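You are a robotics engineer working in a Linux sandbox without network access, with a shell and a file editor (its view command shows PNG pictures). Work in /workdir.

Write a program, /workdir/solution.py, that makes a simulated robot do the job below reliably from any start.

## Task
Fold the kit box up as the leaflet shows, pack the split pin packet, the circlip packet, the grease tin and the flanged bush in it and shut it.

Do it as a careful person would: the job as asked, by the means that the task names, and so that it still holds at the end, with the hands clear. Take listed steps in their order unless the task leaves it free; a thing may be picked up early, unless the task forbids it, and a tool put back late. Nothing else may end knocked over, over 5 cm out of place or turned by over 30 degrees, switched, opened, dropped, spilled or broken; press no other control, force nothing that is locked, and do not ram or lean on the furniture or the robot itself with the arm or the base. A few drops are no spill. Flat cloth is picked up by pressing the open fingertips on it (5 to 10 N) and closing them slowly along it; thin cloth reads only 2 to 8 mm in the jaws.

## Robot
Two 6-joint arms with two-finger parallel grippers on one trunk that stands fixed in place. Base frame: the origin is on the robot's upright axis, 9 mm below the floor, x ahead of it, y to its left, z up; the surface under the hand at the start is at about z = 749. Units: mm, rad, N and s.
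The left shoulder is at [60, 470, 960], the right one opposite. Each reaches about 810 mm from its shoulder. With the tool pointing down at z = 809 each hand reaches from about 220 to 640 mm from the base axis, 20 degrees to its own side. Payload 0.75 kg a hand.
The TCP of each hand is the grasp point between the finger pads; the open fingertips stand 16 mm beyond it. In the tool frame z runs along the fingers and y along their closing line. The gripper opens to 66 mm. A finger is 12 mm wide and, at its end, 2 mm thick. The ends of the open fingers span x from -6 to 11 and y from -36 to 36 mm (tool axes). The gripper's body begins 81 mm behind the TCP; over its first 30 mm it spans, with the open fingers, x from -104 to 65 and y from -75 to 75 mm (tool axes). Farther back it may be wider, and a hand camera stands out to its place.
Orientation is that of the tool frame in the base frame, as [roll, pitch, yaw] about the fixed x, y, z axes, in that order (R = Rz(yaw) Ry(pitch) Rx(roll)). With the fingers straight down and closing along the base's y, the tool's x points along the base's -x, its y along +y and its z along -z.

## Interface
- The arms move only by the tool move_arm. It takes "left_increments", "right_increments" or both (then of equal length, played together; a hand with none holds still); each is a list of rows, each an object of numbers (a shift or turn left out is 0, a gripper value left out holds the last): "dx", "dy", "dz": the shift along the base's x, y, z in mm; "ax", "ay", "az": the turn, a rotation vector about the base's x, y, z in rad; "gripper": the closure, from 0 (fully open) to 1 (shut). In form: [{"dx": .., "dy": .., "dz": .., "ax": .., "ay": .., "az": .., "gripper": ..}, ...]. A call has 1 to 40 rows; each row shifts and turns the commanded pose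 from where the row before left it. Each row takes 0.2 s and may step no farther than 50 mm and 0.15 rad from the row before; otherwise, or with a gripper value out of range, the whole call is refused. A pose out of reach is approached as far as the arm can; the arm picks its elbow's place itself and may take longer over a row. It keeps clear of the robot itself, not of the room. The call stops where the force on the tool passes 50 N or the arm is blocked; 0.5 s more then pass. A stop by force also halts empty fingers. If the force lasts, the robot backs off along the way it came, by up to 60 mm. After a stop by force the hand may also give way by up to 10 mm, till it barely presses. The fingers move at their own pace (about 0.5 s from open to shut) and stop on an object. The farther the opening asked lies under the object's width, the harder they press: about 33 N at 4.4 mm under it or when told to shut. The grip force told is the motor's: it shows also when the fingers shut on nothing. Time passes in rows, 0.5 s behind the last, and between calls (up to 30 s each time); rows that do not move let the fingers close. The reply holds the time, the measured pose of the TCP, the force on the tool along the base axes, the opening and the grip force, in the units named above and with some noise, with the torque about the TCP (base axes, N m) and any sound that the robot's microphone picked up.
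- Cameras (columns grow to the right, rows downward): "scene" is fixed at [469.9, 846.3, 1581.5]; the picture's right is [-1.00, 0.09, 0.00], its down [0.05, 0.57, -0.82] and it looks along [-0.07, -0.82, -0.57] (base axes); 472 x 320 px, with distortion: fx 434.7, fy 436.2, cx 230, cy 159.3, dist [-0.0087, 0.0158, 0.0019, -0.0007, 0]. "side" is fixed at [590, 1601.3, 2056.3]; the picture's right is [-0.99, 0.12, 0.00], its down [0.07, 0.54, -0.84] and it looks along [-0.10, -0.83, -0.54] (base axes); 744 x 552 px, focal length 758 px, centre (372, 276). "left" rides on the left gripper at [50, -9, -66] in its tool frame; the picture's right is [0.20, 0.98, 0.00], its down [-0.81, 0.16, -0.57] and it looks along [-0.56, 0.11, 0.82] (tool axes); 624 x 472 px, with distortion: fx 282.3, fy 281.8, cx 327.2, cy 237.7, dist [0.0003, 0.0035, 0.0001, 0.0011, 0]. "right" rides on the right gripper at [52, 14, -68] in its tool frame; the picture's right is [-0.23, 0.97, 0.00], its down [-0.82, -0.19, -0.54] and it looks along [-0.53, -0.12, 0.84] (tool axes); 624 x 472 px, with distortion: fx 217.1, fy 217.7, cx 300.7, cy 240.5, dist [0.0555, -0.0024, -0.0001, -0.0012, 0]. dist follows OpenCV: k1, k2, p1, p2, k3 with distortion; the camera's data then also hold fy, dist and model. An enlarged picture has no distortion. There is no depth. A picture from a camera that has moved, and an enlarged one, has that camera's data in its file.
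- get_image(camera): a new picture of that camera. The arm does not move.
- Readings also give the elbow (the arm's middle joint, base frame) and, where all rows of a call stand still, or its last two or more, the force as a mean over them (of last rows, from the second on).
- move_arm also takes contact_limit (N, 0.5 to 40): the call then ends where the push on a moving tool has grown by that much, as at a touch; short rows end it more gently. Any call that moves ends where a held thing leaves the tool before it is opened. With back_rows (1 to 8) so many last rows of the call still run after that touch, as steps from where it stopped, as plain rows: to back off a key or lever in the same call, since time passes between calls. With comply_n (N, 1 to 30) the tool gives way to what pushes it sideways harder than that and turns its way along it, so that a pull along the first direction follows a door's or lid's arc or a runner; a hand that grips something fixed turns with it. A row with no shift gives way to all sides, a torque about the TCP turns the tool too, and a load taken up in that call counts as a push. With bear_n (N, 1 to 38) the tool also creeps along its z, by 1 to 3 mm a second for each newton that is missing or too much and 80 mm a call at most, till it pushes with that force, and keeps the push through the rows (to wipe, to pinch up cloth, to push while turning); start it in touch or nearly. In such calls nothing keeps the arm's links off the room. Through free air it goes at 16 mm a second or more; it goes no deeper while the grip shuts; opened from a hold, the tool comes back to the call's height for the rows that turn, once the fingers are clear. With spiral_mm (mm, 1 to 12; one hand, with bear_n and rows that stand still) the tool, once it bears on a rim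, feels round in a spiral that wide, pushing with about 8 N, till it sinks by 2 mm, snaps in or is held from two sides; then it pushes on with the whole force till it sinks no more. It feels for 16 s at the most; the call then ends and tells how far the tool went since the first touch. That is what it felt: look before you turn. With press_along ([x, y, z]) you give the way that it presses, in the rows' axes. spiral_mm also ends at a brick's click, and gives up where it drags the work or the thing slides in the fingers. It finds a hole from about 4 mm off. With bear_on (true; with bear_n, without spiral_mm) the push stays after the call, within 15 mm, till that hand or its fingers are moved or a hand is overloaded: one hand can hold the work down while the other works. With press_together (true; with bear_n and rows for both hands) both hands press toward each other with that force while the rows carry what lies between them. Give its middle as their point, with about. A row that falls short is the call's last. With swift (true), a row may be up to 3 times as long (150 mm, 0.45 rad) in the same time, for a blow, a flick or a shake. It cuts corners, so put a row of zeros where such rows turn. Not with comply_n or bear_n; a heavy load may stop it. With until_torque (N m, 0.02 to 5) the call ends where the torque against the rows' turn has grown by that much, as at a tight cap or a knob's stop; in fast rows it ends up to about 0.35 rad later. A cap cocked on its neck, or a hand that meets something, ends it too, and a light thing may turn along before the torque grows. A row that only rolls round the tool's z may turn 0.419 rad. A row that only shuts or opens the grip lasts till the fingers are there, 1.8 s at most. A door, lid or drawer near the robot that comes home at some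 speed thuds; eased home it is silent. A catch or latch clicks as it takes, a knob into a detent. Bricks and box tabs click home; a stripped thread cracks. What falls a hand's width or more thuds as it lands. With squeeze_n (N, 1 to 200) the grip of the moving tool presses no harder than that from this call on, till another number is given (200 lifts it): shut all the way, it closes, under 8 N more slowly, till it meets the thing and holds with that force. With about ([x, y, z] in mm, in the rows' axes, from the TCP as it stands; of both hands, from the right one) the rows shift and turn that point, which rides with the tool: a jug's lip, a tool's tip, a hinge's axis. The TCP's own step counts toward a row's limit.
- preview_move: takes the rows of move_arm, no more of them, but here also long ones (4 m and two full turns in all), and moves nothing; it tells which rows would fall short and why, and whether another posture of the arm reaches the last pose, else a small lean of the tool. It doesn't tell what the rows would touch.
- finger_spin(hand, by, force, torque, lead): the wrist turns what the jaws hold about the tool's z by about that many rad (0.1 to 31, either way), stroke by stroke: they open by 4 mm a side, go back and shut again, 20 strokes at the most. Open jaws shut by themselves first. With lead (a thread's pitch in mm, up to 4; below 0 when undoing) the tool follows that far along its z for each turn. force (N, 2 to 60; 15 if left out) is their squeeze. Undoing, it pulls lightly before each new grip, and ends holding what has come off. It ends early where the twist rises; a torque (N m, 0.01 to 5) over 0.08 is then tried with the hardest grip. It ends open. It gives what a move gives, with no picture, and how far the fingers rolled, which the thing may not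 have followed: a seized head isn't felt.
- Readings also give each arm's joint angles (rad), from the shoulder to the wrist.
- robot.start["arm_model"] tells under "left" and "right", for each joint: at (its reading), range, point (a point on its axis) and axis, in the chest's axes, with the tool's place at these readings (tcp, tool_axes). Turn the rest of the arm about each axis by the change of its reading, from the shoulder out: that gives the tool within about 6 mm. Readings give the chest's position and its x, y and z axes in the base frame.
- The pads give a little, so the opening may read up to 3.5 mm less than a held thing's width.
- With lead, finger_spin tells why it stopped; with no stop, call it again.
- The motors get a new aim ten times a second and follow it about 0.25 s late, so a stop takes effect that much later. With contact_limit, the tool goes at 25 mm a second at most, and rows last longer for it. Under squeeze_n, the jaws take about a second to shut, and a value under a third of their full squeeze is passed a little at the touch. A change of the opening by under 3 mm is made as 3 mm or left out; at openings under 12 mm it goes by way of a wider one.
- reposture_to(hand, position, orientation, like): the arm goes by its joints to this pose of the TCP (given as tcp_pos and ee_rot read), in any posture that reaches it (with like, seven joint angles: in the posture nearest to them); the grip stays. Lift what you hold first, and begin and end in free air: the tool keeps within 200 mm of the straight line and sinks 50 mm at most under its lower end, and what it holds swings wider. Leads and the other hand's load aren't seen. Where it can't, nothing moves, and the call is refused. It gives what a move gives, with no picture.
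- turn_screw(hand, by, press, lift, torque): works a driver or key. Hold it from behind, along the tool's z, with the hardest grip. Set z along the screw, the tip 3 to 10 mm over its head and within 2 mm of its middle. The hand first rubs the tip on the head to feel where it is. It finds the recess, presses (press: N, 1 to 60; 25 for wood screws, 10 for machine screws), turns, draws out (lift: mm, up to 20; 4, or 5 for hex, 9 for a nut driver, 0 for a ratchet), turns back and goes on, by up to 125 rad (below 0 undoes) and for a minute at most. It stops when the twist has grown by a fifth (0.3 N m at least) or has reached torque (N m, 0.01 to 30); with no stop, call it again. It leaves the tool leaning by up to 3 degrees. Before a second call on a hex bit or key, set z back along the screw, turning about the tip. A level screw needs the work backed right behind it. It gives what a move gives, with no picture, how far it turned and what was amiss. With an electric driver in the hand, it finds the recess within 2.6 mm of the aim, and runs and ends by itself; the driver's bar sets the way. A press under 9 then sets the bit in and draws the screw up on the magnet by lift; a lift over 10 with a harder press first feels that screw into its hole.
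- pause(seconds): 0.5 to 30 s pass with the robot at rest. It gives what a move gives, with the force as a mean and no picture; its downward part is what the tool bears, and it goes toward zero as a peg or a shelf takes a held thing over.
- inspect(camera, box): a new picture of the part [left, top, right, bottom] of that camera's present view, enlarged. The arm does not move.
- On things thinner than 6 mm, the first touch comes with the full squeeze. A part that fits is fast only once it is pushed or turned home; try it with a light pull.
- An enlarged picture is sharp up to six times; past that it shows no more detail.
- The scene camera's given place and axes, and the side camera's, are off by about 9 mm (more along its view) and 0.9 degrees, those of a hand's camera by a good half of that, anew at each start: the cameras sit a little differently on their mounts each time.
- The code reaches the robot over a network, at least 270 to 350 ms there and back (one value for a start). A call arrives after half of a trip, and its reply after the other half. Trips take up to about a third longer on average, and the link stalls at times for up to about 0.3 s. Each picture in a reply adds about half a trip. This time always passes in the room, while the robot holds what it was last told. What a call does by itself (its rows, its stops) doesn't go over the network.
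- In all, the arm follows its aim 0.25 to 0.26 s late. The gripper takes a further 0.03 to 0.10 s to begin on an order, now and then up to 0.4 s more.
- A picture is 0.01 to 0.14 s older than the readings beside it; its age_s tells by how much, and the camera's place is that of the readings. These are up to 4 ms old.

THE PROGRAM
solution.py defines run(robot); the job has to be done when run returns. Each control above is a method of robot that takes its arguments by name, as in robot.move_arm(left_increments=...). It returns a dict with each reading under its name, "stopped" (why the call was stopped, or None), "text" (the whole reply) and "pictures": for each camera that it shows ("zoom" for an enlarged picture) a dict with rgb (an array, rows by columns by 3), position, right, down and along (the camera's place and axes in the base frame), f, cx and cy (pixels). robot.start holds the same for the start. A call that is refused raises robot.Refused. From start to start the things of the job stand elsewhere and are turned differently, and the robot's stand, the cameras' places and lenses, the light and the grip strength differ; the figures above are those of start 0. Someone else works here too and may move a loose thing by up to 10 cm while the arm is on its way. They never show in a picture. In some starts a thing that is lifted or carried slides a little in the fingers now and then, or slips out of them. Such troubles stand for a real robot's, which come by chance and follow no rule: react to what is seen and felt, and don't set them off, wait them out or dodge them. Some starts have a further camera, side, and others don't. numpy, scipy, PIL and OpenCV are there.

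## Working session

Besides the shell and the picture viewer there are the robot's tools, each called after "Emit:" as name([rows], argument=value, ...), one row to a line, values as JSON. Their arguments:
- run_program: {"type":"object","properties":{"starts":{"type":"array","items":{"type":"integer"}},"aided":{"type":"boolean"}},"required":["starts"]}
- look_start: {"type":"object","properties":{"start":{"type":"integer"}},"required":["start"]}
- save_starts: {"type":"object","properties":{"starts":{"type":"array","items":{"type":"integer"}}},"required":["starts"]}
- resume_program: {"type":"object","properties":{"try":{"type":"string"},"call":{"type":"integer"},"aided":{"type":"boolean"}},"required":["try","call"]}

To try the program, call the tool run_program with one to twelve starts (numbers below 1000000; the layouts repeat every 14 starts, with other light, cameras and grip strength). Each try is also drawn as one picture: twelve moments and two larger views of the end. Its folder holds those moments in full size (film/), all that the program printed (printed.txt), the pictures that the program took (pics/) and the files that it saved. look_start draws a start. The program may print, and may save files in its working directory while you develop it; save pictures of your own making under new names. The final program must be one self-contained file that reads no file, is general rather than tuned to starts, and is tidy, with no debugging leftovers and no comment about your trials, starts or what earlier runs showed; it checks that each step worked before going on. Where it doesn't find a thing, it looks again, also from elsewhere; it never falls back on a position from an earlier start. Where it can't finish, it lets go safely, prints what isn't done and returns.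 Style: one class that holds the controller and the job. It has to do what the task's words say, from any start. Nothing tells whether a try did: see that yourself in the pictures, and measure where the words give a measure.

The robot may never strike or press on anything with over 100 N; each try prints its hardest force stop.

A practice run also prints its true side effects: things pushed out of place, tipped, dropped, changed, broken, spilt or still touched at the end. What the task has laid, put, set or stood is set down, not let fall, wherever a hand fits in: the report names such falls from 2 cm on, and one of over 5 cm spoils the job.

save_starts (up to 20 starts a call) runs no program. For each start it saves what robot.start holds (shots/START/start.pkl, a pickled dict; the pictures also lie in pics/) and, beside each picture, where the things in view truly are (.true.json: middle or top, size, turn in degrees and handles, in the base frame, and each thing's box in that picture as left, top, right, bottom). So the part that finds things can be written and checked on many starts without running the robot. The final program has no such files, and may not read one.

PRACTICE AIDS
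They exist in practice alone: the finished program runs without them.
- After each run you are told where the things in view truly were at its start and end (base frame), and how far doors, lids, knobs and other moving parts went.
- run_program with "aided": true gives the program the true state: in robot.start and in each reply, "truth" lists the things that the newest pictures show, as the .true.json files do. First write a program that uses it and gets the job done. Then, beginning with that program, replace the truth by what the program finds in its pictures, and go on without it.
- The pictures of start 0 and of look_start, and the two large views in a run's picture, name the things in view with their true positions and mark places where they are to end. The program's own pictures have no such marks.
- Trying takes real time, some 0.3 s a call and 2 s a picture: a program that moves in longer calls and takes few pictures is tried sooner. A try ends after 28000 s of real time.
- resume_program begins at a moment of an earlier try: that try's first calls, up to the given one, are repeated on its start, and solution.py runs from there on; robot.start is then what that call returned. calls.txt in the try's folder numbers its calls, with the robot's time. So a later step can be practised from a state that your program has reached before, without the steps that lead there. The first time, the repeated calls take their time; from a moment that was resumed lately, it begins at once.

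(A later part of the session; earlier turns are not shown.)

```bash
cd /workdir && sed -n 800,1181p dev/job.py
```

```text
        margins = self.margins(boxes, points)
        worst = np.max([(gap - margins['tray']) * (points[:, 2] < 22), gap - margins['leaflet'], -40 - margins['edge'],
                        (170 - margins['platform']) * (points[:, 2] > 15)], axis=(0, 2))
        return np.maximum(worst, 0)

    def best_place(self, steps):
        """Where the box should lie for the first of these steps, and if it can be, for the next ones too."""
        action, wishes = steps[0][1:3]
        stuck = self.attempt in (2, 4) and not (self.parts or self.packed)
        best = self.rehearse(action, self.box) + 2 - 20 * stuck - self.shortfall(self.box[None], wishes)[0] / 8, self.box
        self.tried = [round(max(best[0], -99))]  # dev
        if best[0] > 6:
            return self.box
        boxes = np.array([pose(rz(rad(yaw)), (x, y, self.box[2, 3])) for x in range(230, 460, 12)
                          for y in range(-380, 0, 12) for yaw in range(-170, -84, 5)])
        cost = self.shortfall(boxes, wishes) + self.apart(boxes, self.box) / 25 + 60 * stuck * (self.apart(boxes, self.box) < 50)
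        cost += sum(.25 * .75 ** k * np.minimum(self.shortfall(boxes, step[2]), 40) for k, step in enumerate(steps[1:5]))
        boxes, cost = boxes[cost < cost.min() + 110], cost[cost < cost.min() + 110]
        cost += self.crowding(boxes, 18) ** 2 / 8
        boxes, cost = boxes[cost.argsort()[:400]], np.sort(cost)[:400]
        cost += 3 * np.max([self.crowding(np.array([blend(self.box, box, share) for box in boxes]), 0) for share in (.3, .6)], 0)
        cost += np.random.default_rng(0).uniform(0, 4 * self.attempt, len(cost))
        least = cost.min()
        for count in range(20):
            box, loss = boxes[cost.argmin()], (cost.min() - least) / 8
            if best[0] > 6 - loss - count / 2 or np.isinf(loss):
                break
            room = self.rehearse(action, box)
            self.tried.append((round(cost.min()), round(max(room, -99))))  # dev
            best = max(best, (min(room, 8) - loss, box), key=lambda entry: entry[0])
            cost[self.apart(boxes, box) < 20] = np.inf
        return best[1]

    @staticmethod
    def apart(boxes, box):
        return norm((boxes - box)[..., :2, 3], axis=-1) + 150 * norm((boxes - box)[..., :2, 0], axis=-1)

    def relocate(self, target):
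        for _ in range(4):
            gap = self.apart(self.box, target)
            if gap < 12:
                return
            self.note('move to', target[:2, 3], round(deg(heading(target))), self.tried)
            self.clear(LEFT)
            if max(self.fold['side', 1], self.fold['side', -1], self.fold['wing', 1]) > 60:
                self.carry(target)
            else:
                self.shift(target)
                if self.apart(self.box, target) > max(.6 * gap, 25):
                    self.fold_wing(('wing', 1))

    def map_things(self, tray=True):
        """The points that the hands keep clear of."""
        self.things = put(self.leaflet, [LEAFLET * [x, up, up] for x in np.linspace(-1, 1, 19) for up in np.linspace(0, 1, 14)])
        if tray:
            filled = np.r_[border(TRAY, 10)[0] + 9 * EZ, lattice([(-84, 84), (-102, 102), (18, 18)], 21)]
            self.things = np.r_[self.things, put(self.tray, filled)]

    def survey(self):
        """Calibrates the arms and the cameras on the flat blank, and finds the tray and the leaflet."""
        shots, zero, mount = [self.shoot(hand) for hand in HANDS], dict(self.zero), dict(self.mount)
        self.swing(LEFT, self.rest[LEFT])
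        for left in (2, 1, 0):
            try:
                self.find_blank()
                self.take_stock(shots + self.calibrate())
                break
            except RuntimeError as error:
                if not left:
                    raise
                print(f'survey: {error}')
                self.zero, self.mount = dict(zero), dict(mount)
                shots = list(self.look_round())
        self.find_rests()
        for camera in list(self.fixed):
            shot = self.shoot(camera, put(self.box, (0, 50, 0)), 240)
            if self.align(shot, .04):
                self.fixed[camera] = shot['pose']
            else:
                print('no fit', camera)  # dev
                del self.fixed[camera]

    def look_round(self):
        for hand, side in HANDS.items():
            for waist in (1, .6, .2):
                self.swing(hand, np.array([side * waist, -.2, 1.5, 0, 1.75, 0]))
                yield self.shoot(hand)
            self.swing(hand, self.rest[hand])

    def find_rests(self):
        """Turns each resting arm out of the fixed cameras' view of the box."""
        marks, eyes = put(self.box, lattice([(-150, 150), (-170, 290), (0, 0)], 60)), [eye[:3, 3] for eye in self.fixed.values()]
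        for hand, side in HANDS.items():
            options = []
            for waist in np.linspace(self.rest[hand][0], -.25 * side, 4):
                q = np.r_[waist, self.rest[hand][1:]]
                cloud = self.arm_cloud(hand, q)[:, None]
                hidden = sum((norm(np.cross(cloud - eye, unit(marks - eye)), axis=2).min(0) < 40).mean() for eye in eyes)
                if not options or self.room(hand, q, OPEN, self.things, ())[0] > 30:
                    options.append((hidden + .05 * len(options), q))
            self.rest[hand] = min(options, key=lambda option: option[0])[1]
            self.swing(hand, self.rest[hand])

    def take_stock(self, shots):
        for shot in shots:
            shot['pose'] = self.tip_at(shot['name'], shot['q']) @ inv(TIP) @ self.mount[shot['name']]
        taken = [(put(self.box, (0, y, 0)), 185) for y in (-100, 0, 100, 200)]
        self.leaflet, self.tray = self.find_leaflet(shots), self.find_tray(shots, self.box, 550, taken)
        if self.leaflet is None or self.tray is None:
            raise RuntimeError('the tray or the leaflet is not to be seen')
        self.edge = pose(rz(heading(self.box + self.tray + self.leaflet)), put(self.box, (0, -178, 0)))
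        self.parts, self.packed = [], {}
        self.map_things()

    # ------------------------------------------------------------------ packing

    def parts_on(self, where, shot):
        """The parts that a picture shows in the box, on the tray, or on the tray and the bench round it."""
        ground, outside = raised(self.tray, TRAY_FLOOR), (np.abs(GRID) - TRAY)[..., :2].max(2)
        zones = [outside < 2]
        if where == 'box':
            ground, zones = raised(self.box, CARD), [(np.abs(GRID - 3 * EY) < (99, 65, 1)).all(2)]
        elif where == 'bench':
            card = cv2.resize(cv2.dilate(self.shadow(shot, self.fold).astype('u1'), disc(1)), shot['free'].shape[::-1])
            shot, zones = dict(shot, free=shot['free'] * (1 - card)), [outside < 9, outside > -7]
        parts = [dict(part, where=where) for part in self.find_parts(shot, ground, zones)]
        return [part for part in parts if part['frame'][0, 3] > 190 and self.margins(part['frame'][None], np.zeros((1, 3)))['leaflet'] > 10]

    def hover(self, hand, place, distance, view=0):
        """A picture of a place from above; the views differ in how the hand is turned."""
        def path(lean, roll):
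            return [pose(self.pointing(hand, place, lean, 0, roll), place) @ pose(place=(distance / 6, 0, -distance))]
        self.clear(OTHER[hand])
        options = ranked(costs(range(0, 41, 5), .2), costs(range(-90, 91, 30), .06, (0, 60, -60)[view % 3]))
        self.reach(hand, path(*self.choose(hand, path, options))[0], OPEN, 0)
        return self.shoot(hand)

    @staticmethod
    def near(part, others, gap=15):
        return [other for other in others if norm((other['frame'] - part['frame'])[:2, 3]) < gap]

    def scan(self):
        """Finds the parts that are still to be packed: on the tray, on the bench or astray in the box."""
        place, missing = self.tray[:3, 3], len(SLOTS) - len(self.packed)
        shot = self.hover(min(HANDS, key=lambda hand: norm(place - self.shoulder[hand])), place, 290, self.attempt)
        self.log('scan', [shot])
        tray = self.find_tray([shot], self.tray, 300)
        self.tray = self.tray if tray is None else tray
        parts = sorted(self.parts_on('tray', shot), key=lambda part: (not part['round'], -part['sides'][1]))
        if len(parts) < missing:
            parts += [part for part in self.parts_on('bench', shot) if not self.near(part, parts, 25)]
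            inside = self.parts_on('box', self.hover(RIGHT, self.box[:3, 3], 220, self.attempt))
            parts[:0] = [part for part in inside if len(inside) > len(self.packed) and not self.near(part, self.packed_parts())]
        self.parts = parts[:missing]
        if not parts:
            raise RuntimeError('no part is to be seen')
        self.note('scan', round(self.share, 2), [(part['frame'][:2, 3].round(), part['sides'].round(), part['round'], part['where']) for part in self.parts])

    def packed_parts(self):
        return [dict(part, frame=self.box @ part['frame']) for part in self.packed.values()]

    @staticmethod
    def part_cloud(part):
        ring = border(part['sides'] / 2, 4)[0]
        return put(part['frame'], (unit(ring) * part['sides'][1] / 2 if part['round'] else ring) + PART_HEIGHT * EZ)

    def ferry(self, part, hands):
        """The hand, and its poses, that best take a part from where it lies to a free place in the box."""
        others = [self.part_cloud(other) for other in self.parts[1:] + self.packed_parts()]
        card, plans, spare = np.concatenate([self.card_cloud(), *others]), [], self.spare
        free = [slot for slot in range(len(SLOTS)) if slot not in self.packed]
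        free = [slot for slot in free if (slot < 2) == part['round']] or free
        places = {(slot, shift): abs(shift) / 9 + slot % 2 * (6 if slot < 2 else 0)
                  for slot in free for shift in ((0,) if slot < 2 else (0, 9, 18, -9))}

        def opening(skew):
            return min((part['sides'][0] + 12) / np.cos(rad(skew)) + abs(skew) / 6, OPEN)

        def take(twist, skew, tilt, lean):
            tip = part['frame'] @ pose(rz(rad(twist + skew))) @ held((0, 0, 0), tilt, 1, lean)
            ends = put(inv(self.tray) @ tip, [(x, y * opening(skew), 0) for x in (-6, 6) for y in (-.5, .5)])
            outside = (np.abs(ends) - TRAY)[:, :2].max(1)
            ground = np.where((-11 < outside) & (outside < 20), 11, TRAY_FLOOR)
            tip = raised(tip, max((ground + 2 - ends[:, 2]).max(), 5))
            return [tip, backed(tip, 90), raised(tip, 70)]

        def leave(place, twist, tilt, lean):
            spot = np.r_[SLOTS[place[0]], CARD] + place[1] * EY
            tip = self.box @ pose(rz(rad(twist)), spot) @ held((0, 0, 7 + abs(tilt) / 4), tilt, 1, lean)
            return [tip, raised(tip, 70)]
        twists, skews = (range(0, 360, 30), (0,)) if part['round'] else ((0, 180), range(-24, 25, 12))
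        grips = ranked(costs(twists), costs(skews, .3), costs(range(-15, 16, 5), .6), costs(range(-40, 41, 5), .2))
        for hand in hands:
            self.spare, rigid = 18, self.arm_cloud(OTHER[hand], self.rest[OTHER[hand]])
            try:
                _, skew, tilt, lean = first = self.choose(hand, take, grips, opening(0), rigid, card)
                turns = (0, -15, 15, -30, 30, -45, 45) if part['round'] else (0, -6, 6)
                options = ranked(places, {half + twist + skew / 4: abs(twist) / turns[-1] for half in (0, 180) for twist in turns},
                                 costs(range(tilt - 10, tilt + 11, 5), .5, tilt), costs(range(lean - 20, lean + 21, 5), .3, lean))
                last = self.choose(hand, leave, options, opening(0) - 4, rigid, card, 0)
            except RuntimeError:
                continue
            start, end = take(*first)[0], leave(*last)[0]
            low = put(end @ inv(start) @ part['frame'], border(part['sides'] / 2, 10)[0])[:, 2].min() - self.box[2, 3] - CARD
            plans.append((self.spare - np.abs(first[1:]) @ (.3, .6, .2), self.spare, hand, start, raised(end, -low), opening(skew), skew, last[0][0]))
        if not plans:
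            raise RuntimeError('no hand can take the part to the box')
        _, least, *plan = max(plans, key=lambda plan: plan[0])
        self.spare = min(spare, least)
        return plan

    def holds(self, hand):
        return self.now[hand + '_gripper_width'] > 10

    def grasp(self, hand, part, take, width, skew):
        """Shuts the fingers on a part; one that is caught askew is turned where it lies and taken anew."""
        self.reach(hand, raised(take, 25), width, 0)
        self.move(hand, take, speed=30, free=False)
        self.move(hand, width=0, free=False)
        self.wait(1)
        self.tell('grip', hand)
        caught = self.now[hand + '_gripper_width']
        if skew and caught > part['sides'][0] + 3.5:
            angle = np.sign(skew) * min(2.6 * (caught + 2 - part['sides'][0]), 28)
            self.move(hand, pose(rz(rad(angle)) @ take[:3, :3], take[:3, 3]), speed=20, free=False)
            if self.now[hand + '_gripper_width'] > caught - 4:
                self.move(hand, width=width, free=False)
            self.move(hand, take, speed=20, free=False)
            self.move(hand, width=0, free=False)
            self.wait(1)
            self.tell('grip', hand)

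    def transfer(self, hand, take, leave):
        """Lays a part down at a pose given in the box; if the hand does not get down there, it brings the part back."""
        for target in (self.box @ leave, take):
            if self.holds(hand):
                self.move(hand, raised(self.wanted(hand), 30), speed=50, push=(0, 0, 0), free=False)
            if self.holds(hand):
                self.reach(hand, raised(target, 55), 0, 15)
            if self.holds(hand) and target is not take:
                self.look()
                target = self.box @ leave
                self.move(hand, raised(target, 50))
            if not self.holds(hand):
                raise RuntimeError('the part is not in the fingers')
            self.move(hand, target, speed=25, push=-2 * EZ)
            self.tell('laid', hand)
            if (self.tip(hand) - target)[2, 3] < 12:
                break
        self.move(hand, width=self.now[hand + '_gripper_width'] + 8, push=(0, 0, 0), free=False)
        self.move(hand, raised(target, 75), speed=60)
        if target is take:
            raise RuntimeError('the part did not go into the box')

    def pack(self):
        part = self.parts[0]
        if part['where'] == 'box' and self.attempt > 2:
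            return self.count_in(part, min(set(range(len(SLOTS))) - set(self.packed),
                                           key=lambda slot: norm(put(self.box, (*SLOTS[slot], 0)) - part['frame'][:3, 3])))
        self.map_things(tray=False)
        hand, take, *_ = self.ferry(part, HANDS)
        if self.dry:
            return
        self.clear(OTHER[hand])
        self.squeeze = 12 if part['round'] else 9
        self.reach(hand, backed(take, 90), OPEN, 0)
        shot = self.shoot(hand)
        self.log('near', [shot])
        near = self.near(part, self.parts_on(part['where'], shot))
        if not near:
            raise RuntimeError('the part is not where it was')
        if near[0]['whole']:
            part = dict(near[0], round=part['round'], frame=pose(part['frame'][:3, :3], near[0]['frame'][:3, 3]) if part['round'] else near[0]['frame'])
        self.note('part', part['frame'][:2, 3], part['sides'], near[0]['whole'])
        hand, take, leave, width, skew, slot = self.ferry(part, [hand])
        self.grasp(hand, part, take, width, skew)
        leave = inv(self.box) @ leave
        self.transfer(hand, take, leave)
        self.move(hand, width=OPEN)
        shot, part = self.shoot(hand), dict(part, frame=self.box @ leave @ inv(take) @ part['frame'])
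        self.log('laid', [shot])
        near = self.near(part, self.parts_on('box', shot), 20) or self.near(part, self.parts_on('box', self.hover(RIGHT, self.box[:3, 3], 220)), 20)
        if not near:
            raise RuntimeError('the part is not seen in the box')
        self.note('seen', put(inv(self.box), near[0]['frame'][:3, 3]), near[0]['sides'])
        self.count_in(dict(part, frame=near[0]['frame']), slot)

    def count_in(self, part, slot):
        self.packed, self.parts = {**self.packed, slot: dict(part, frame=inv(self.box) @ part['frame'])}, self.parts[1:]

    # ------------------------------------------------------------------ the whole job

    def let_go(self):
        """Frees the hands, last the one that holds the box down."""
        for hand in sorted(HANDS, key=self.pressing):
            width = min(self.now[hand + '_gripper_width'] + (15 if self.fast or hand == LEFT else OPEN), OPEN)
            for way in (backed(raised(self.tip(hand), 25), 35), raised(self.tip(hand), 50)):
                try:
                    self.move(hand, self.tip(hand), push=(0, 0, 0), free=False)
                    self.move(hand, raised(self.wanted(hand), 5), width=width, free=False)
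                    self.move(hand, way, speed=40)
                    break
                except (RuntimeError, self.robot.Refused) as error:
                    print(f'letting go: {error}')

    def review(self):
        """Takes the hands away and sees anew how the box stands."""
        self.let_go()
        self.parts = []
        self.map_things()
        self.look()
        for hand in HANDS:
            self.clear(hand)
        shots = self.glance() + [self.hover(RIGHT, put(self.box, (0, 60, 30)), 240)]
        self.refit(shots)

    def work(self):
        """Goes on with the first step that is not done, and returns the names of those left."""
        steps, tries, upset = self.steps(), [], False
        while True:
            try:
                if upset:
                    self.review()
                left = [step for step in steps if not step[3]()]
                if not left or tries.count(left[0][0]) == 6:
                    return [step[0] for step in left]
                name, action = left[0][:2]
                self.attempt, upset = tries.count(name), False
                tries.append(name)
                self.begin(steps.index(left[0]), name)
                if action is type(self).pack and not self.parts:
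                    self.scan()
                self.relocate(self.best_place(left))
                action(self)
                self.map_things()
            except (RuntimeError, self.robot.Refused) as error:
                print(f'{tries[-1]}: {error}')
                if upset:
                    return [step[0] for step in steps if not step[3]()]
                upset = True

    def run(self):
        left = ['find the box, the tray and the leaflet']
        try:
            self.survey()
            left = self.work()
            if left:
                self.let_go()
            for hand in HANDS:
                self.clear(hand)
        except (RuntimeError, self.robot.Refused) as error:
            print(error)
        print('Not done: ' + ', '.join(left) if left else 'The box is folded, packed and shut.')

    def steps(self):
        """The job: for each step its name, its action, where it wants the box, and its check."""
        def panel(name, action, angle, *wishes):
            return (f"fold the {'right' if name[1] > 0 else 'left'} {name[0]}", lambda job: action(job, name), wishes,
                    lambda: self.fold[name] > angle)
        kind = type(self)
        return [
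            panel(('side', 1), kind.fold_side, 68, ('platform', 150, 10, 225), ('platform', 146, -128, 190), (RIGHT, 0, 0, -500)),
            panel(('side', -1), kind.fold_side, 68, (RIGHT, -150, 0, -565), ('tray', -150, 0, 40), ('platform', 110, -128, 190)),
            panel(('back ear', 1), kind.fold_ear, 62, ('platform', 110, 68, 280), ('platform', -80, -100, 280), (LEFT, -80, -100, -650)),
            panel(('back ear', -1), kind.fold_ear, 62, (RIGHT, -110, 68, -530), ('platform', -80, -100, 290), (LEFT, -80, -100, -650)),
            panel(('front ear', 1), kind.fold_ear, 62, ('platform', 110, -68, 272), (LEFT, -80, -100, -670)),
            panel(('front ear', -1), kind.fold_ear, 62, (RIGHT, -110, -68, -530), ('platform', -40, -160, 280), (LEFT, -80, -160, -650)),
            ('crease the front wall', kind.start_front,
             [('platform', 96, -165, 194), ('platform', -120, -200, 280), ('edge', 0, -175, 0), (RIGHT, 0, -145, -565), (LEFT, -85, -150, -675)],
             lambda: sum(self.fold[name] for name in FRONT) > 24),
            ('lock the front wall', kind.fold_front,
             [('platform', 96, -165, 198), ('platform', -120, -200, 245), (LEFT, -80, 0, -755), (RIGHT, 40, -70, -540)],
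             lambda: 'front' in self.fast),
            panel(('wing', 1), kind.fold_wing, 87, ('platform', 138, 200, 260), (RIGHT, 0, 200, -440), ('leaflet', 138, 200, 70)),
            panel(('wing', -1), kind.fold_wing, 87, (RIGHT, -138, 200, -560), ('tray', -138, 200, 40), ('leaflet', -138, 200, 70)),
            ('raise the back wall', kind.raise_back,
             [(RIGHT, 0, 294, -560), ('leaflet', 0, 294, 70), (LEFT, -100, 0, -690), (LEFT, -400, 0, -740)],
             lambda: self.fold['back'] + self.fold['lid'] > 33),
            *[(f'pack part {count} of 4', kind.pack, [(LEFT, 0, 0, -670)] * (norm(self.tray[:2, 3] - self.shoulder[RIGHT][:2]) > 640).item(),
               lambda count=count: len(self.packed) >= count) for count in (1, 2, 3, 4)],
            ('shut the lid', kind.shut, [(LEFT, -55, -63, -680), ('platform', -55, -180, 230), (RIGHT, 0, 200, -520)],
             lambda: self.fold['back'] + self.fold['lid'] > 174)]
```

```bash
cd /workdir && cat dev/dbg.py && cat tmp/drv_full.py && cat tmp/build.py && cat tmp/ed.py
```

```text
"""Development helpers: state snapshots for resume_program, truth printing."""
import pickle,numpy as np,cv2,os,glob
from core import *
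np.set_printoptions(suppress=True,linewidth=200,precision=1)
NAMES={'front wall':'front','wall top':'top','inner wall':'inner','back wall':'back','lid':'lid','lid flap':'flap'}
for w,s in HANDS.items():
    NAMES.update({w+' side':('side',s),w+' front ear':('front ear',s),w+' back ear':('back ear',s),w+' lid wing':('wing',s)})
def short(k): return k if isinstance(k,str) else 'LR'[k[1]>0]+''.join(w[0] for w in k[0].split())
class Spy:
    def __init__(s,robot): s.r=robot;s.start=robot.start;s.Refused=robot.Refused;s.n=0;s.last=robot.start;s.trace=[]
    def __getattr__(s,name):
        def f(**k):
            s.n+=1;s.last=getattr(s.r,name)(**k)
            s.trace.append((s.n,name,{a:b for a,b in s.last.items() if a!='pictures'}))
            for a in s.last['text'].splitlines():
                if any(w in a.lower() for w in('sound','hear','micro','click','thud')): print('  SOUND',s.n,a[:200])
            return s.last
        return f
class Dbg:
    def truth(s): return {t['name']:t for t in s.robot.last.get('truth',[])}
    def true_fold(s): return {NAMES[n[8:]]:t['now'] for n,t in s.truth().items() if n[8:] in NAMES}
    def true_box(s):
        b=s.truth().get('kit box');return None if b is None else pose(rz(rad(b['yaw'])),np.array(b['centre'])-[0,0,1.5])
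    def note(s,*a):
        if not s.dry or s.__dict__.get('loud'): print('  ',*a)
    def tell(s,tag,*hands):
        if s.dry: return
        o=f'[{s.robot.n}] {tag}:';b=s.truth().get('kit box')
        if b: d=inv(s.box)@s.__dict__.get("off",np.eye(4))@s.true_box();o+=' box%s y%.0f t%s'%(d[:3,3].round().astype(int),deg(np.arctan2(d[1,0],d[0,0])),b['tilt'])
        old=s.__dict__.setdefault('told',{});new={k:v for k,v in s.true_fold().items() if abs(v-old.get(k,0))>1.5};old.update(new)
        o+=' '+' '.join(f'{short(k)}={v:.0f}' for k,v in sorted(new.items(),key=lambda x:short(x[0])))
        for h in hands: o+=f" | {h[0]} {put(inv(s.box),s.tip(h)[:3,3])} e{s.box[:3,:3].T@(s.tip(h)-s.wanted(h))[:3,3]} F{(s.box[:3,:3].T@s.now[h+'_force']).round().astype(int)} w{s.now[h+'_gripper_width']:.0f} g{s.now[h+'_grasp_force']:.0f}"
        print(' '.join(o.split()),flush=True)
    def mark(s,name):
        if s.dry: return
        pickle.dump(({k:v for k,v in s.__dict__.items() if k!='robot'},s.robot.n),open(f'state_{name}.pkl','wb'));print('MARK',name,s.robot.n,flush=True)
    @classmethod
    def restore(cls,robot,run,name):
        s=cls.__new__(cls);d,n=pickle.load(open(f'/workdir/runs/{run}/state_{name}.pkl','rb'));s.__dict__.update(d);s.robot=Spy(robot);s.robot.n=n;s.__dict__.pop('last',0);return s
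    @classmethod
    def find(cls,robot,*runs):
        best=None
        for f in sum([glob.glob(f'/workdir/runs/{r}_start*/state_*.pkl') for r in runs],[]):
            if f.split('/')[-2].split('start')[1]!=os.getcwd().split('start')[-1] and 'start' in os.getcwd(): continue
            now=pickle.load(open(f,'rb'))[0]['now'];e=abs(now['t']-robot.start['t'])/5+sum(norm(np.subtract(now[h+'_tcp_pos'],robot.start[h+'_tcp_pos'])) for h in HANDS)
            if best is None or e<best[0]: best=e,f
        print('  from',best);return cls.restore(robot,best[1].split('/')[-2],best[1].split('state_')[1][:-4])
    def snap(s,tag,cam='scene',at=(0,0,30),r=130):
        if s.dry: return
        sh=s.shoot(cam) if cam in HANDS else s.shoot(cam,put(s.box,at),r);cv2.imwrite(f'v{s.robot.n:03d}_{tag}.png',sh['rgb'][...,::-1]);return sh
    def at(s,p,z=(0,0,-1),y=(1,0,0)):
        z=unit(z);x=unit(np.cross(y,z));return s.box@pose(np.c_[x,np.cross(z,x),z],p)
    def to(s,h,T,width=None):
        q=s.joints_for(h,T,None);print('  q',h,np.round(q,2).tolist());s.swing(h,q,width)
    def play(s,tracks,free=True):
        super().play(tracks,free)
        if s.dry: return
        with open('lag.pkl','ab') as f:
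            for h in tracks:
                q=s.joints(h);ax,pt,T=s.chain(h,q);J=np.cross(ax,(T@TIP)[:3,3]-pt)*1e-3
                pickle.dump(dict(n=s.robot.n,h=h,q=q,e=q-s.solve(h,s.aim[h],q)-s.lag_terms(h,q,0*q)@s.lag[h],d=s.drift[h].copy(),t=J@s.now[h+'_force'],p=s.push[h]),f)
    def upright(s,h,p,bend=.6):
        P=put(s.box,p);d=s.box[:3,:3].T@unit((s.shoulder[h]-P)*[1,1,0])
        for a in range(0,80,3):
            z=lean(a,d)
            if s.joints_for(h,s.at(p,z,np.cross(d,EZ)),None)[2]>bend: return z,np.cross(d,EZ)
def guarded(f):
    def run(robot):
        import sys
        out=sys.stdout;sys.stdout=open('full.txt','w')
        inner(robot)
        sys.stdout.close();sys.stdout=out
        print(''.join([l[:160] for l in open('full.txt') if not l.startswith((' ','[','MARK','STEP','blank','calib'))][-4:]))
    def inner(robot):
        try: f(robot)
        except Exception as e:
            import traceback;print('ERROR',repr(e),[(x.name,x.lineno) for x in traceback.extract_tb(e.__traceback__)][1:])
    return run
def lean(a,d=(1,0,0)): return -np.cos(rad(a))*EZ-np.sin(rad(a))*unit(d)
from job import *
class X(Dbg,Job):
    trust=True
    def log(s,tag,shots,**k):
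        S=[{**{a:b for a,b in x.items() if a not in('tan','hue','light','rgb','free')},'png':cv2.imencode('.png',np.dstack([x['rgb'],x['free'].astype('u1')]))[1]} for x in shots]
        pickle.dump(dict(shots=S,box=s.box,fold=dict(s.fold),tray=s.tray,things=s.truth(),off=s.__dict__.get('off'),**k),open(f'log_{s.robot.n:04d}_{tag}.pkl','wb'))
    def shoot(s,*a,**k):
        sh=super().shoot(*a,**k);s.__dict__.setdefault('T',{}).update(s.truth());return sh
    def fine_box(s,T):
        F={NAMES[n[8:]]:t['now'] for n,t in T.items() if n[8:] in NAMES};fr=s.frames({**s.fold,**F});A=[];B=[]
        if 'kit box' in T: A.append((0,0));B.append(T['kit box']['centre'][:2])
        for n,t in T.items():
            k=NAMES.get(n[8:]);p=k
            while p and p!='floor' and p in F: p=PANELS[p][0]
            if k and p=='floor': A.append(put(fr[PANELS[k][0]],(*PANELS[k][1],1.5))[:2]);B.append(t['pivot'][:2])
        if len(A)<3: return None,F
        A=np.array(A)@[1,1j];B=np.array(B)@[1,1j];a=np.angle(((B-B.mean())*np.conj(A-A.mean())).sum());c=B.mean()-A.mean()*np.exp(1j*a)
        return pose(rz(a),(c.real,c.imag,s.box[2,3])),F
    def true_box(s):
        b=s.truth().get('kit box');return None if b is None else pose(rz(rad(b['yaw'])),(*b['centre'][:2],s.box[2,3]+b['centre'][2]-s.__dict__.setdefault('z0',b['centre'][2])))
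    def anchor(s): s.off=s.box@inv(s.fine_box(s.T)[0]);s.true_box()
    def look(s,expect=(),place=None):
        s.fold.update(expect)
        if place is not None: s.box=place
        if s.dry: return
        shots=s.glance();B,F=s.fine_box(s.T);B=None if B is None else s.off@B
        s.log('look',shots,expect=dict(expect),B=B,F=F)
        share,doubt=s.fit(shots,list(expect));s.judge('look %.2f'%share,B,F)
    def glance(s): s.T={};return super().glance()
    def refit(s,shots):
        B,F=s.fine_box(s.T);B=None if B is None else s.off@B
        s.log('review',shots,expect={},B=B,F=F);super().refit(shots);s.judge('review',B,F)
    def judge(s,o,B,F):
        if B is not None:
            d=inv(B)@s.box
            if s.apart(B,s.box)>5:
                o+=' BADPOSE %s %.1f'%(d[:2,3],deg(heading(d)))
                if not s.trust: s.box=B
        for k,v in F.items():
            if abs(v-s.fold[k])>6 and k not in s.fast:
                o+=' BAD %s %.0f/%.0f'%(short(k),s.fold[k],v)
                if not s.trust: s.fold[k]=v
        s.robot.last=dict(s.robot.last,truth=list(s.T.values()));s.tell(o)
    def begin(s,k,name):
        print('STEP',k,name,'t=%.0f'%s.now['t'],'call',s.robot.n,flush=True)
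        pickle.dump(({k:v for k,v in s.__dict__.items() if k!='robot'},s.robot.n),open(f'state_{s.robot.n}.pkl','wb'))
        if k>=s.__dict__.get('last',99): raise SystemError('enough')
    def go(s):
        left=s.work()
        if left: print('FAILED',left[0]);return
        for h in HANDS: s.clear(h)
        s.mark('end');s.look();print('DONE',{short(k):round(v) for k,v in s.true_fold().items()})
R,L='right','left'
import sys,os;sys.path[:0]=['/workdir/dev']
from dbg import *
@guarded
def run(robot):
    s=X(Spy(robot))
    if int(os.getcwd().split('start')[-1]) in (189,193,195,169,176,178): s.fixed.pop('side',0)
    s.survey(); s.anchor(); s.go()
# merges dev/core.py, see.py, job.py into one file with one class: build.py OUT
import re,sys
heads,bodies,attrs=[],[],[]
for n in('core','see','job'):
    t=open(f'/workdir/dev/{n}.py').read();t=re.sub(r'from (core|see) import \*\n+','',t)
    m=re.search(r'^class \w+.*:\n',t,re.M);heads.append(t[:m.start()].rstrip());b=t[m.end():]
    i=re.search(r'^    (def |@|# ---)',b,re.M).start();attrs+=[l for l in b[:i].splitlines() if l.strip() and '"""' not in l];bodies.append(b[i:].rstrip())
t=heads[0]
for h in heads[1:]: t+='\n\n\n'+h
t+='\n\n\nclass KitBox:\n    """Controls the two arms, and folds, packs and shuts the kit box."""\n\n'+'\n'.join(attrs)+'\n\n'+'\n\n'.join(bodies)+'\n\n\ndef run(robot):\n    KitBox(robot).run()\n'
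t='\n'.join(l for l in t.split('\n') if not re.match(r'\s*self\.(tell|snap|mark|note|log|begin)\(',l) and not l.endswith('# dev'))
compile(t,'x','exec');open(sys.argv[1],'w').write(t)
print(t.count('\n'),'lines; longest',max(map(len,t.split('\n'))),'; prints',t.count('print('))
def sub(path,*pairs):
    t=open(path).read()
    for a,b in zip(pairs[::2],pairs[1::2]):
        if isinstance(a,tuple):
            i=t.index(a[0]);j=t.index(a[1],i+1);t=t[:i]+b+t[j:]
        else:
            assert t.count(a)==1,(t.count(a),a);t=t.replace(a,b)
    open(path,'w').write(t)
```

```bash
cd /workdir && sed -n 95,400p dev/core.py
```

```text
SHELL = np.concatenate([lattice(block, 30) for block in BLOCKS])

# The blank, in its own frame: x to the right, y toward the lid, z up from the bench.
# Each panel: its parent, a point on its crease, the crease's axis and its outline.
CARD = 3.0
BENCH = 742.0                                          # a first guess; the cameras measure it


def both_halves(half):
    return half + [(-x, y) for x, y in reversed(half)]


PANELS = {
    'floor': (None, None, None, both_halves([(101.5, -71.5), (101.5, 71.5)])),
    'front': ('floor', (0, -71.5), -EX, both_halves([(103, -120.7), (103, -77.5), (101.5, -71.5)])),
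    'top': ('front', (0, -120.7), -EX, both_halves([(99, -127.7), (99, -120.7)])),
    'inner': ('top', (0, -127.7), -EX, both_halves(
        [(39, -174.8), (41, -177.7), (71, -177.7), (73, -174.8), (96.4, -174.8), (99, -127.7)])),
    'back': ('floor', (0, 71.5), EX, both_halves([(101.3, 71.5), (101.3, 120.7)])),
    'lid': ('back', (0, 120.7), EX, both_halves([(97, 120.7), (97, 254.2)])),
    'flap': ('lid', (0, 254.2), EX, both_halves([(92.4, 254.2), (80.3, 294.3)])),
}
for _s in (1, -1):
    for _name, _parent, _point, _axis, _outline in (
            ('side', 'floor', (101.5, 0), -_s * EY,
             [(101.5, -68.2), (150.7, -68.2), (150.7, 68.2), (101.5, 68.2)]),
            ('front ear', ('side', _s), (126.7, -68.2), -EX,
             [(104.5, -128.4), (138.8, -128.4), (148.7, -108.3), (148.7, -68.2), (104.5, -68.2)]),
            ('back ear', ('side', _s), (126.7, 68.2), EX,
             [(104.5, 68.2), (148.7, 68.2), (148.7, 104.3), (138.8, 124.5), (104.5, 124.5)]),
            ('wing', 'lid', (97, 187), -_s * EY,
             [(97, 126.8), (104.2, 128), (113.4, 133.7), (122.6, 144.1), (130.6, 157.1),
              (137.8, 171.3), (137.8, 231.2), (97, 247.3)])):
        PANELS[_name, _s] = (_parent, (_s * _point[0], _point[1]), _axis,
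                             [(_s * x, y) for x, y in _outline][::_s])
CREASES = [name for name in PANELS if name != 'floor']


def rim_points():
    """Points round each panel: its number, the place, the way out, and the number of the panel creased there."""
    for number, (name, panel) in enumerate(PANELS.items()):
        ring = np.pad(panel[3], ((0, 0), (0, 1)))
        for a, b in zip(ring, np.roll(ring, -1, 0)):
            length, way = norm(b - a), unit(b - a)
            out = np.cross(way, EZ)
            crease = sum(k for k, (parent, point, axis, _) in enumerate(PANELS.values())
                         if k and (parent == name or k == number) and abs(axis @ way) > .99 and abs((a[:2] - point) @ out[:2]) < 1)
            for along in np.linspace(2.5, length - 2.5, int(length / 5) + 1) if length > 8 else ():
                yield number, a + along * way, out, crease


RIMS = [np.array(column) for column in zip(*rim_points())]
BOUNDS = np.array([np.resize(ConvexHull(panel[3]).equations, (8, 3)) for panel in PANELS.values()])


class Core:
    """Controller."""
    squeeze = 200
    dry = clicked = False

    def __init__(self, robot):
        self.robot = robot
        self.now = robot.start
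        chest = np.array(robot.start['chest position'])
        self.shoulder = {h: chest + robot.start['arm_model'][h]['point'][1] for h in HANDS}
        self.zero = {h: np.zeros(6) for h in HANDS}          # true joint angles less the readings
        self.mount = {}                                      # each hand camera in its tool frame
        self.aim = {h: pose(place=8 * EZ) @ self.reading(h) for h in HANDS}      # the commanded pose
        self.drift = {h: np.zeros(6) for h in HANDS}         # the way each joint last moved
        self.push = {h: np.zeros(3) for h in HANDS}
        self.width = {h: self.now[h + '_gripper_width'] for h in HANDS}
        self.goal = {h: self.joints(h) for h in HANDS}
        self.lag, self.lag_spread = {}, {}
        for hand in HANDS:
            self.lag[hand] = np.r_[np.zeros(6), 2.5, 2, 6, 1.5, 3, 4, 2, 4, 2, 1.4, np.zeros(6)]
            spread = np.r_[3, 3, 4, 15, 15, 8, .5, .5, 5, 1, 2, 2, 1, 2, 1, .4, np.ones(6)]
            self.lag_spread[hand] = np.diag(spread ** 2)
            self.mount[hand] = inv(self.reading(hand)) @ self.lens_pose(robot.start['pictures'][hand])
        self.fixed = {name: self.lens_pose(shot) for name, shot in robot.start['pictures'].items()
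                      if name not in HANDS}
        self.lens = {name: {k: v for k, v in shot.items() if k != 'rgb'}
                     for name, shot in robot.start['pictures'].items()}
        self.rest = {'left': np.array([-.55, -.2, 1.85, 0, 1.45, 0]), 'right': np.array([.3, -.2, 1.85, 0, 1.45, 0])}
        self.box = None
        self.fold = dict.fromkeys(CREASES, 0.0)

    # ------------------------------------------------------------------ kinematics

    def chain(self, hand, q):
        """The joints' axes, a point on each axis, and the tool frame."""
        waist = rz(q[0])
        elbow = self.shoulder[hand] + waist @ ry(q[1]) @ UPPER_ARM
        fore = waist @ ry(q[1] + q[2]) @ rz(q[3])
        wrist = elbow + FOREARM * fore[:, 2]
        tool = fore @ ry(q[4]) @ rz(q[5])
        axes = np.array([EZ, waist[:, 1], waist[:, 1], fore[:, 2], fore[:, 1], tool[:, 2]])
        points = np.array([self.shoulder[hand]] * 2 + [elbow] + [wrist] * 3)
        return axes, points, pose(tool, wrist + HAND * tool[:, 2])

    def solve(self, hand, tool, near):
        """The joint angles nearest to `near` for a tool frame; out of reach, the stretched arm."""
        wrist = tool[:3, 3] - HAND * tool[:3, 2] - self.shoulder[hand]
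        upper, crank = norm(UPPER_ARM), np.arctan2(UPPER_ARM[0], UPPER_ARM[2])
        bend = np.arccos(np.clip((wrist @ wrist - upper ** 2 - FOREARM ** 2) / (2 * upper * FOREARM), -1, 1))
        lean = (np.arctan2(np.hypot(*wrist[:2]), wrist[2])
                - np.arctan2(FOREARM * np.sin(bend), upper + FOREARM * np.cos(bend)))
        waist = np.arctan2(wrist[1], wrist[0])
        m = (rz(waist) @ ry(lean + bend)).T @ tool[:3, :3]
        q = np.array([waist, lean - crank, bend + crank, np.arctan2(m[1, 2], m[0, 2]),
                      np.arccos(np.clip(m[2, 2], -1, 1)), np.arctan2(m[2, 1], -m[2, 0])])
        if near is None:
            return q
        flipped = q + [0, 0, 0, np.pi, -2 * q[4], np.pi]
        options = [near + (x - near + np.pi) % (2 * np.pi) - np.pi for x in (q, flipped)]
        return min(options, key=lambda x: np.abs(x - near).sum())

    def reading(self, hand):
        return pose(Rotation.from_euler('xyz', self.now[hand + '_ee_rot']).as_matrix(),
                    self.now[hand + '_tcp_pos'])

    def joints(self, hand):
        if self.dry:
            return self.goal[hand]
        s = HANDS[hand]
        told = np.delete(self.now[hand + '_joint angles'], 2) * [s, 1, 1, s, 1, s]
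        tool = self.reading(hand)
        axes, points, model = self.chain(hand, told)
        miss = np.r_[(tool[:3, 3] - model[:3, 3]) / .1, turn_of(tool[:3, :3] @ model[:3, :3].T) / 1e-3]
        slope = np.r_[np.cross(axes, model[:3, 3] - points).T / .1, axes.T / 1e-3]
        return told + np.linalg.solve(slope.T @ slope + np.eye(6) / 7e-4 ** 2, slope.T @ miss)

    def tip_at(self, hand, q):
        return self.chain(hand, q + self.zero[hand])[2] @ TIP

    def joints_for(self, hand, tip, near):
        zero = self.zero[hand]
        return self.solve(hand, tip @ inv(TIP), None if near is None else near + zero) - zero

    def tip(self, hand):
        """Where the fingertips truly are."""
        return self.tip_at(hand, self.joints(hand))

    def wanted(self, hand):
        """Where the fingertips were last sent."""
        return self.tip_at(hand, self.goal[hand])

    # ------------------------------------------------------------------ motion

    def lag_terms(self, hand, q, drift, relief=0):
        """Maps the lag model (aim offset, sag, friction, local rest) to each joint's lag in rad."""
        axes, points, tool = self.chain(hand, q)
        weights = ((1, .79, .27 * points[1] + .73 * points[2]), (2, .73, .37 * points[2] + .63 * points[3]),
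                   (5, .96, put(tool, (-15, 0, -106))))
        load = np.zeros(6)
        for last, mass, place in weights:
            load[:last + 1] += (np.cross(place - points, -9.81e-3 * mass * EZ) * axes).sum(1)[:last + 1]
        slope = np.r_[np.cross(axes, tool[:3, 3] - points).T * 1e-3, axes.T * .2]
        offset = np.linalg.solve(slope.T @ slope + 1e-4 * np.eye(6), slope.T) * [1, 1, 1, .2, .2, .2]
        return 1e-3 * np.c_[offset, np.diag(load)[:, [1, 2, 4]], -np.diag(drift),
                            -np.eye(6)[1] * drift * np.abs(load - relief), np.eye(6)]

    def learn_lag(self, hand, travel):
        """Kalman update of the lag model from an arm at rest in free air."""
        q = self.joints(hand)
        terms = self.lag_terms(hand, q, self.drift[hand])
        axes, points, tool = self.chain(hand, q)
        slope = np.r_[np.cross(axes, tool[:3, 3] - points).T / .6, axes.T / 4e-3]
        miss = slope @ (q - self.solve(hand, self.aim[hand], q) - terms @ self.lag[hand])
        terms = slope @ terms
        spread = self.lag_spread[hand]
        spread[-6:, -6:] += np.diag([1, 2, 3, 2, 2, 2]) ** 2 * min(1, .1 + 3 * travel)
        gain = spread @ terms.T @ inv(terms @ spread @ terms.T + np.eye(6))
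        self.lag[hand] = self.lag[hand] + gain @ miss
        self.lag_spread[hand] = spread - gain @ terms @ spread
        self.advance(hand, self.lag[hand][:6] * np.repeat((1, 1e-3), 3))
        self.lag[hand][:6] = 0

    def advance(self, hand, step):
        self.aim[hand] = pose(turn(step[3:]) @ self.aim[hand][:3, :3], self.aim[hand][:3, 3] + step[:3])

    def row(self, hand, q, push, width):
        """The rows that bring the joints to q, with the fingertips pushing as asked."""
        self.drift[hand] = np.clip(self.drift[hand] + (q - self.goal[hand]) / 8e-4, -1, 1)
        self.goal[hand], self.push[hand], self.width[hand] = q, push, width
        axes, points, tool = self.chain(hand, q)
        torque = np.cross(axes, (tool @ TIP)[:3, 3] - points) @ push * 1e-3
        order = q - self.lag_terms(hand, q, self.drift[hand], torque) @ self.lag[hand] + GIVE * torque
        aim, last = self.chain(hand, order)[2], self.aim[hand]
        step = np.r_[aim[:3, 3] - last[:3, 3], turn_of(aim[:3, :3] @ last[:3, :3].T)]
        step /= max(1, norm(step[:3]) / 45, norm(step[3:]) / .14)
        self.advance(hand, step)
        row = dict(zip(('dx', 'dy', 'dz', 'ax', 'ay', 'az'), step.tolist()))
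        return dict(row, gripper=float(np.clip(1 - width / OPEN, 0, 1)))

    def play(self, tracks, free=True):
        """Plays one list of (joints, push, width) for each hand, a row for each entry."""
        if self.dry:
            for hand, track in tracks.items():
                self.goal[hand], self.push[hand], self.width[hand] = track[-1]
            return
        before, length, done = dict(self.goal), max(map(len, tracks.values())), 0
        while done < length:
            count = -(-(length - done) // -(-(length - done) // 40))
            rows = {hand + '_increments': [self.row(hand, *track[min(done + k, len(track) - 1)]) for k in range(count)]
                    for hand, track in tracks.items()}
            self.now = self.robot.move_arm(**rows, squeeze_n=self.squeeze)
            self.clicked |= 'click' in self.now['text']
            fault = self.now['stopped']
            if fault:
                for hand in HANDS:
                    if hand in tracks or hand + ' hand' in fault:
                        self.resume(hand, hand + ' hand' in fault)
                slip = re.search(r'row (\d+).*left the tool', fault)
                if not slip:
                    raise RuntimeError(f"a move was {fault.split(' (the')[0]}")
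                print('  slip stop', slip[1])  # dev
                count = int(slip[1]) - (done + int(slip[1]) == length)
            done += count
        for hand in tracks:
            if hand + ' hand out of reach' in self.now['text']:
                print('  out of reach', hand)  # dev
                self.resume(hand, False)
                if norm((self.tip(hand) - self.tip_at(hand, tracks[hand][-1][0]))[:3, 3]) > 12:
                    raise RuntimeError(f'the {hand} hand fell short')
            elif free and norm(self.push[hand]) < .01:
                self.learn_lag(hand, np.abs(self.goal[hand] - before[hand]).max())

    def resume(self, hand, reset):
        """Takes the commanded pose up again after a stop: it was reset to the reading, or is reckoned from it."""
        q = self.goal[hand] = self.joints(hand)
        self.push[hand], self.aim[hand] = np.zeros(3), self.reading(hand)
        if not reset:
            self.aim[hand] = self.chain(hand, q - self.lag_terms(hand, q, self.drift[hand]) @ self.lag[hand])[2]
            self.lag_spread[hand][:6, :6] += np.diag([6, 6, 6, 20, 20, 20]) ** 2

    def track(self, hand, tips, speed, push=None, width=None):
        """Rows through the fingertip poses, eased in and out; push and width change on the way."""
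        rate, last = min(.55, speed / 60), self.wanted(hand)
        postures, places, times = [self.goal[hand]], [-1], [0]
        for index, tip in enumerate(tips):
            length, angle = norm(tip[:3, 3] - last[:3, 3]), norm(turn_of(tip[:3, :3] @ last[:3, :3].T))
            count = int(max(length / 8, angle / .03)) + 1
            for share in np.arange(1, count + 1) / count:
                q = self.joints_for(hand, blend(last, tip, share), postures[-1])
                times.append(times[-1] + max(length / count / speed, angle / count / rate,
                                             np.abs(q - postures[-1]).max() / rate / 1.2, 1e-3))
                postures.append(q)
                places.append(index - 1 + share)
            last = tip
        postures = np.array(postures)
        if (postures[1:] < LOW).any() or (postures[1:] > HIGH).any():
            raise RuntimeError(f'the {hand} hand cannot reach')
        count = int(np.ceil(times[-1] / .2)) + 2
        pace = np.minimum(1, np.minimum(np.arange(1, count + 1) / 2, np.arange(count, 0, -1) / 3))
        pushes = np.vstack([self.push[hand], self.push[hand] if push is None else push])
        widths = np.atleast_1d(self.width[hand] if width is None else width)
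        rows = []
        for share in np.cumsum(pace) / pace.sum():
            place = np.interp(share * times[-1], times, places)
            stage = share if len(pushes) == 2 else place + 1
            rows.append((np.array([np.interp(share * times[-1], times, column) for column in postures.T]),
                         np.array([np.interp(stage, np.arange(len(pushes)), column) for column in pushes.T]),
                         np.interp(place, np.arange(len(widths)), widths)))
        return rows

    def move(self, hand, *tips, speed=100, push=None, width=None, free=True):
        self.play({hand: self.track(hand, tips or [self.wanted(hand)], speed, push, width)}, free)

    def settle(self, hand, within=1.0):
        for _ in range(3):
            if norm(self.tip(hand)[:3, 3] - self.wanted(hand)[:3, 3]) < within:
                break
            goal, self.goal[hand] = self.goal[hand], self.joints(hand)
            self.play({hand: [(goal, self.push[hand], self.width[hand])]})

    def wait(self, seconds):
        if not self.dry:
            self.now = self.robot.pause(seconds=seconds)

    def swing(self, hand, q, width=None):
        """Goes through free air by the joints."""
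        start = self.goal[hand]
        tips = [self.tip_at(hand, start + share * (q - start)) for share in np.linspace(0, 1, 13)[1:]]
        self.move(hand, *tips, speed=170, width=width)

    # ------------------------------------------------------------------ cameras

    @staticmethod
    def lens_pose(shot):
        u, _, v = np.linalg.svd(np.c_[shot['right'], shot['down'], shot['along']])
        return pose(u @ v, shot['position'])

    @staticmethod
    def pixels(shot, points):
        """Projects points given in the camera's frame."""
        depth = np.maximum(points[..., 2], 1e-3)
        x, y = points[..., 0] / depth, points[..., 1] / depth
        k = shot.get('dist', np.zeros(5))
        r = np.minimum(x * x + y * y, 3.5)
        gain = 1 + r * (k[0] + r * (k[1] + r * k[4]))
        a, b = np.clip(x, -2, 2), np.clip(y, -2, 2)
        u = x * gain + 2 * k[2] * a * b + k[3] * (r + 2 * a * a)
        v = y * gain + 2 * k[3] * a * b + k[2] * (r + 2 * b * b)
        return np.stack([shot['f'] * u + shot['cx'], shot.get('fy', shot['f']) * v + shot['cy']], -1)

    def hulls(self, hand, q, width):
```

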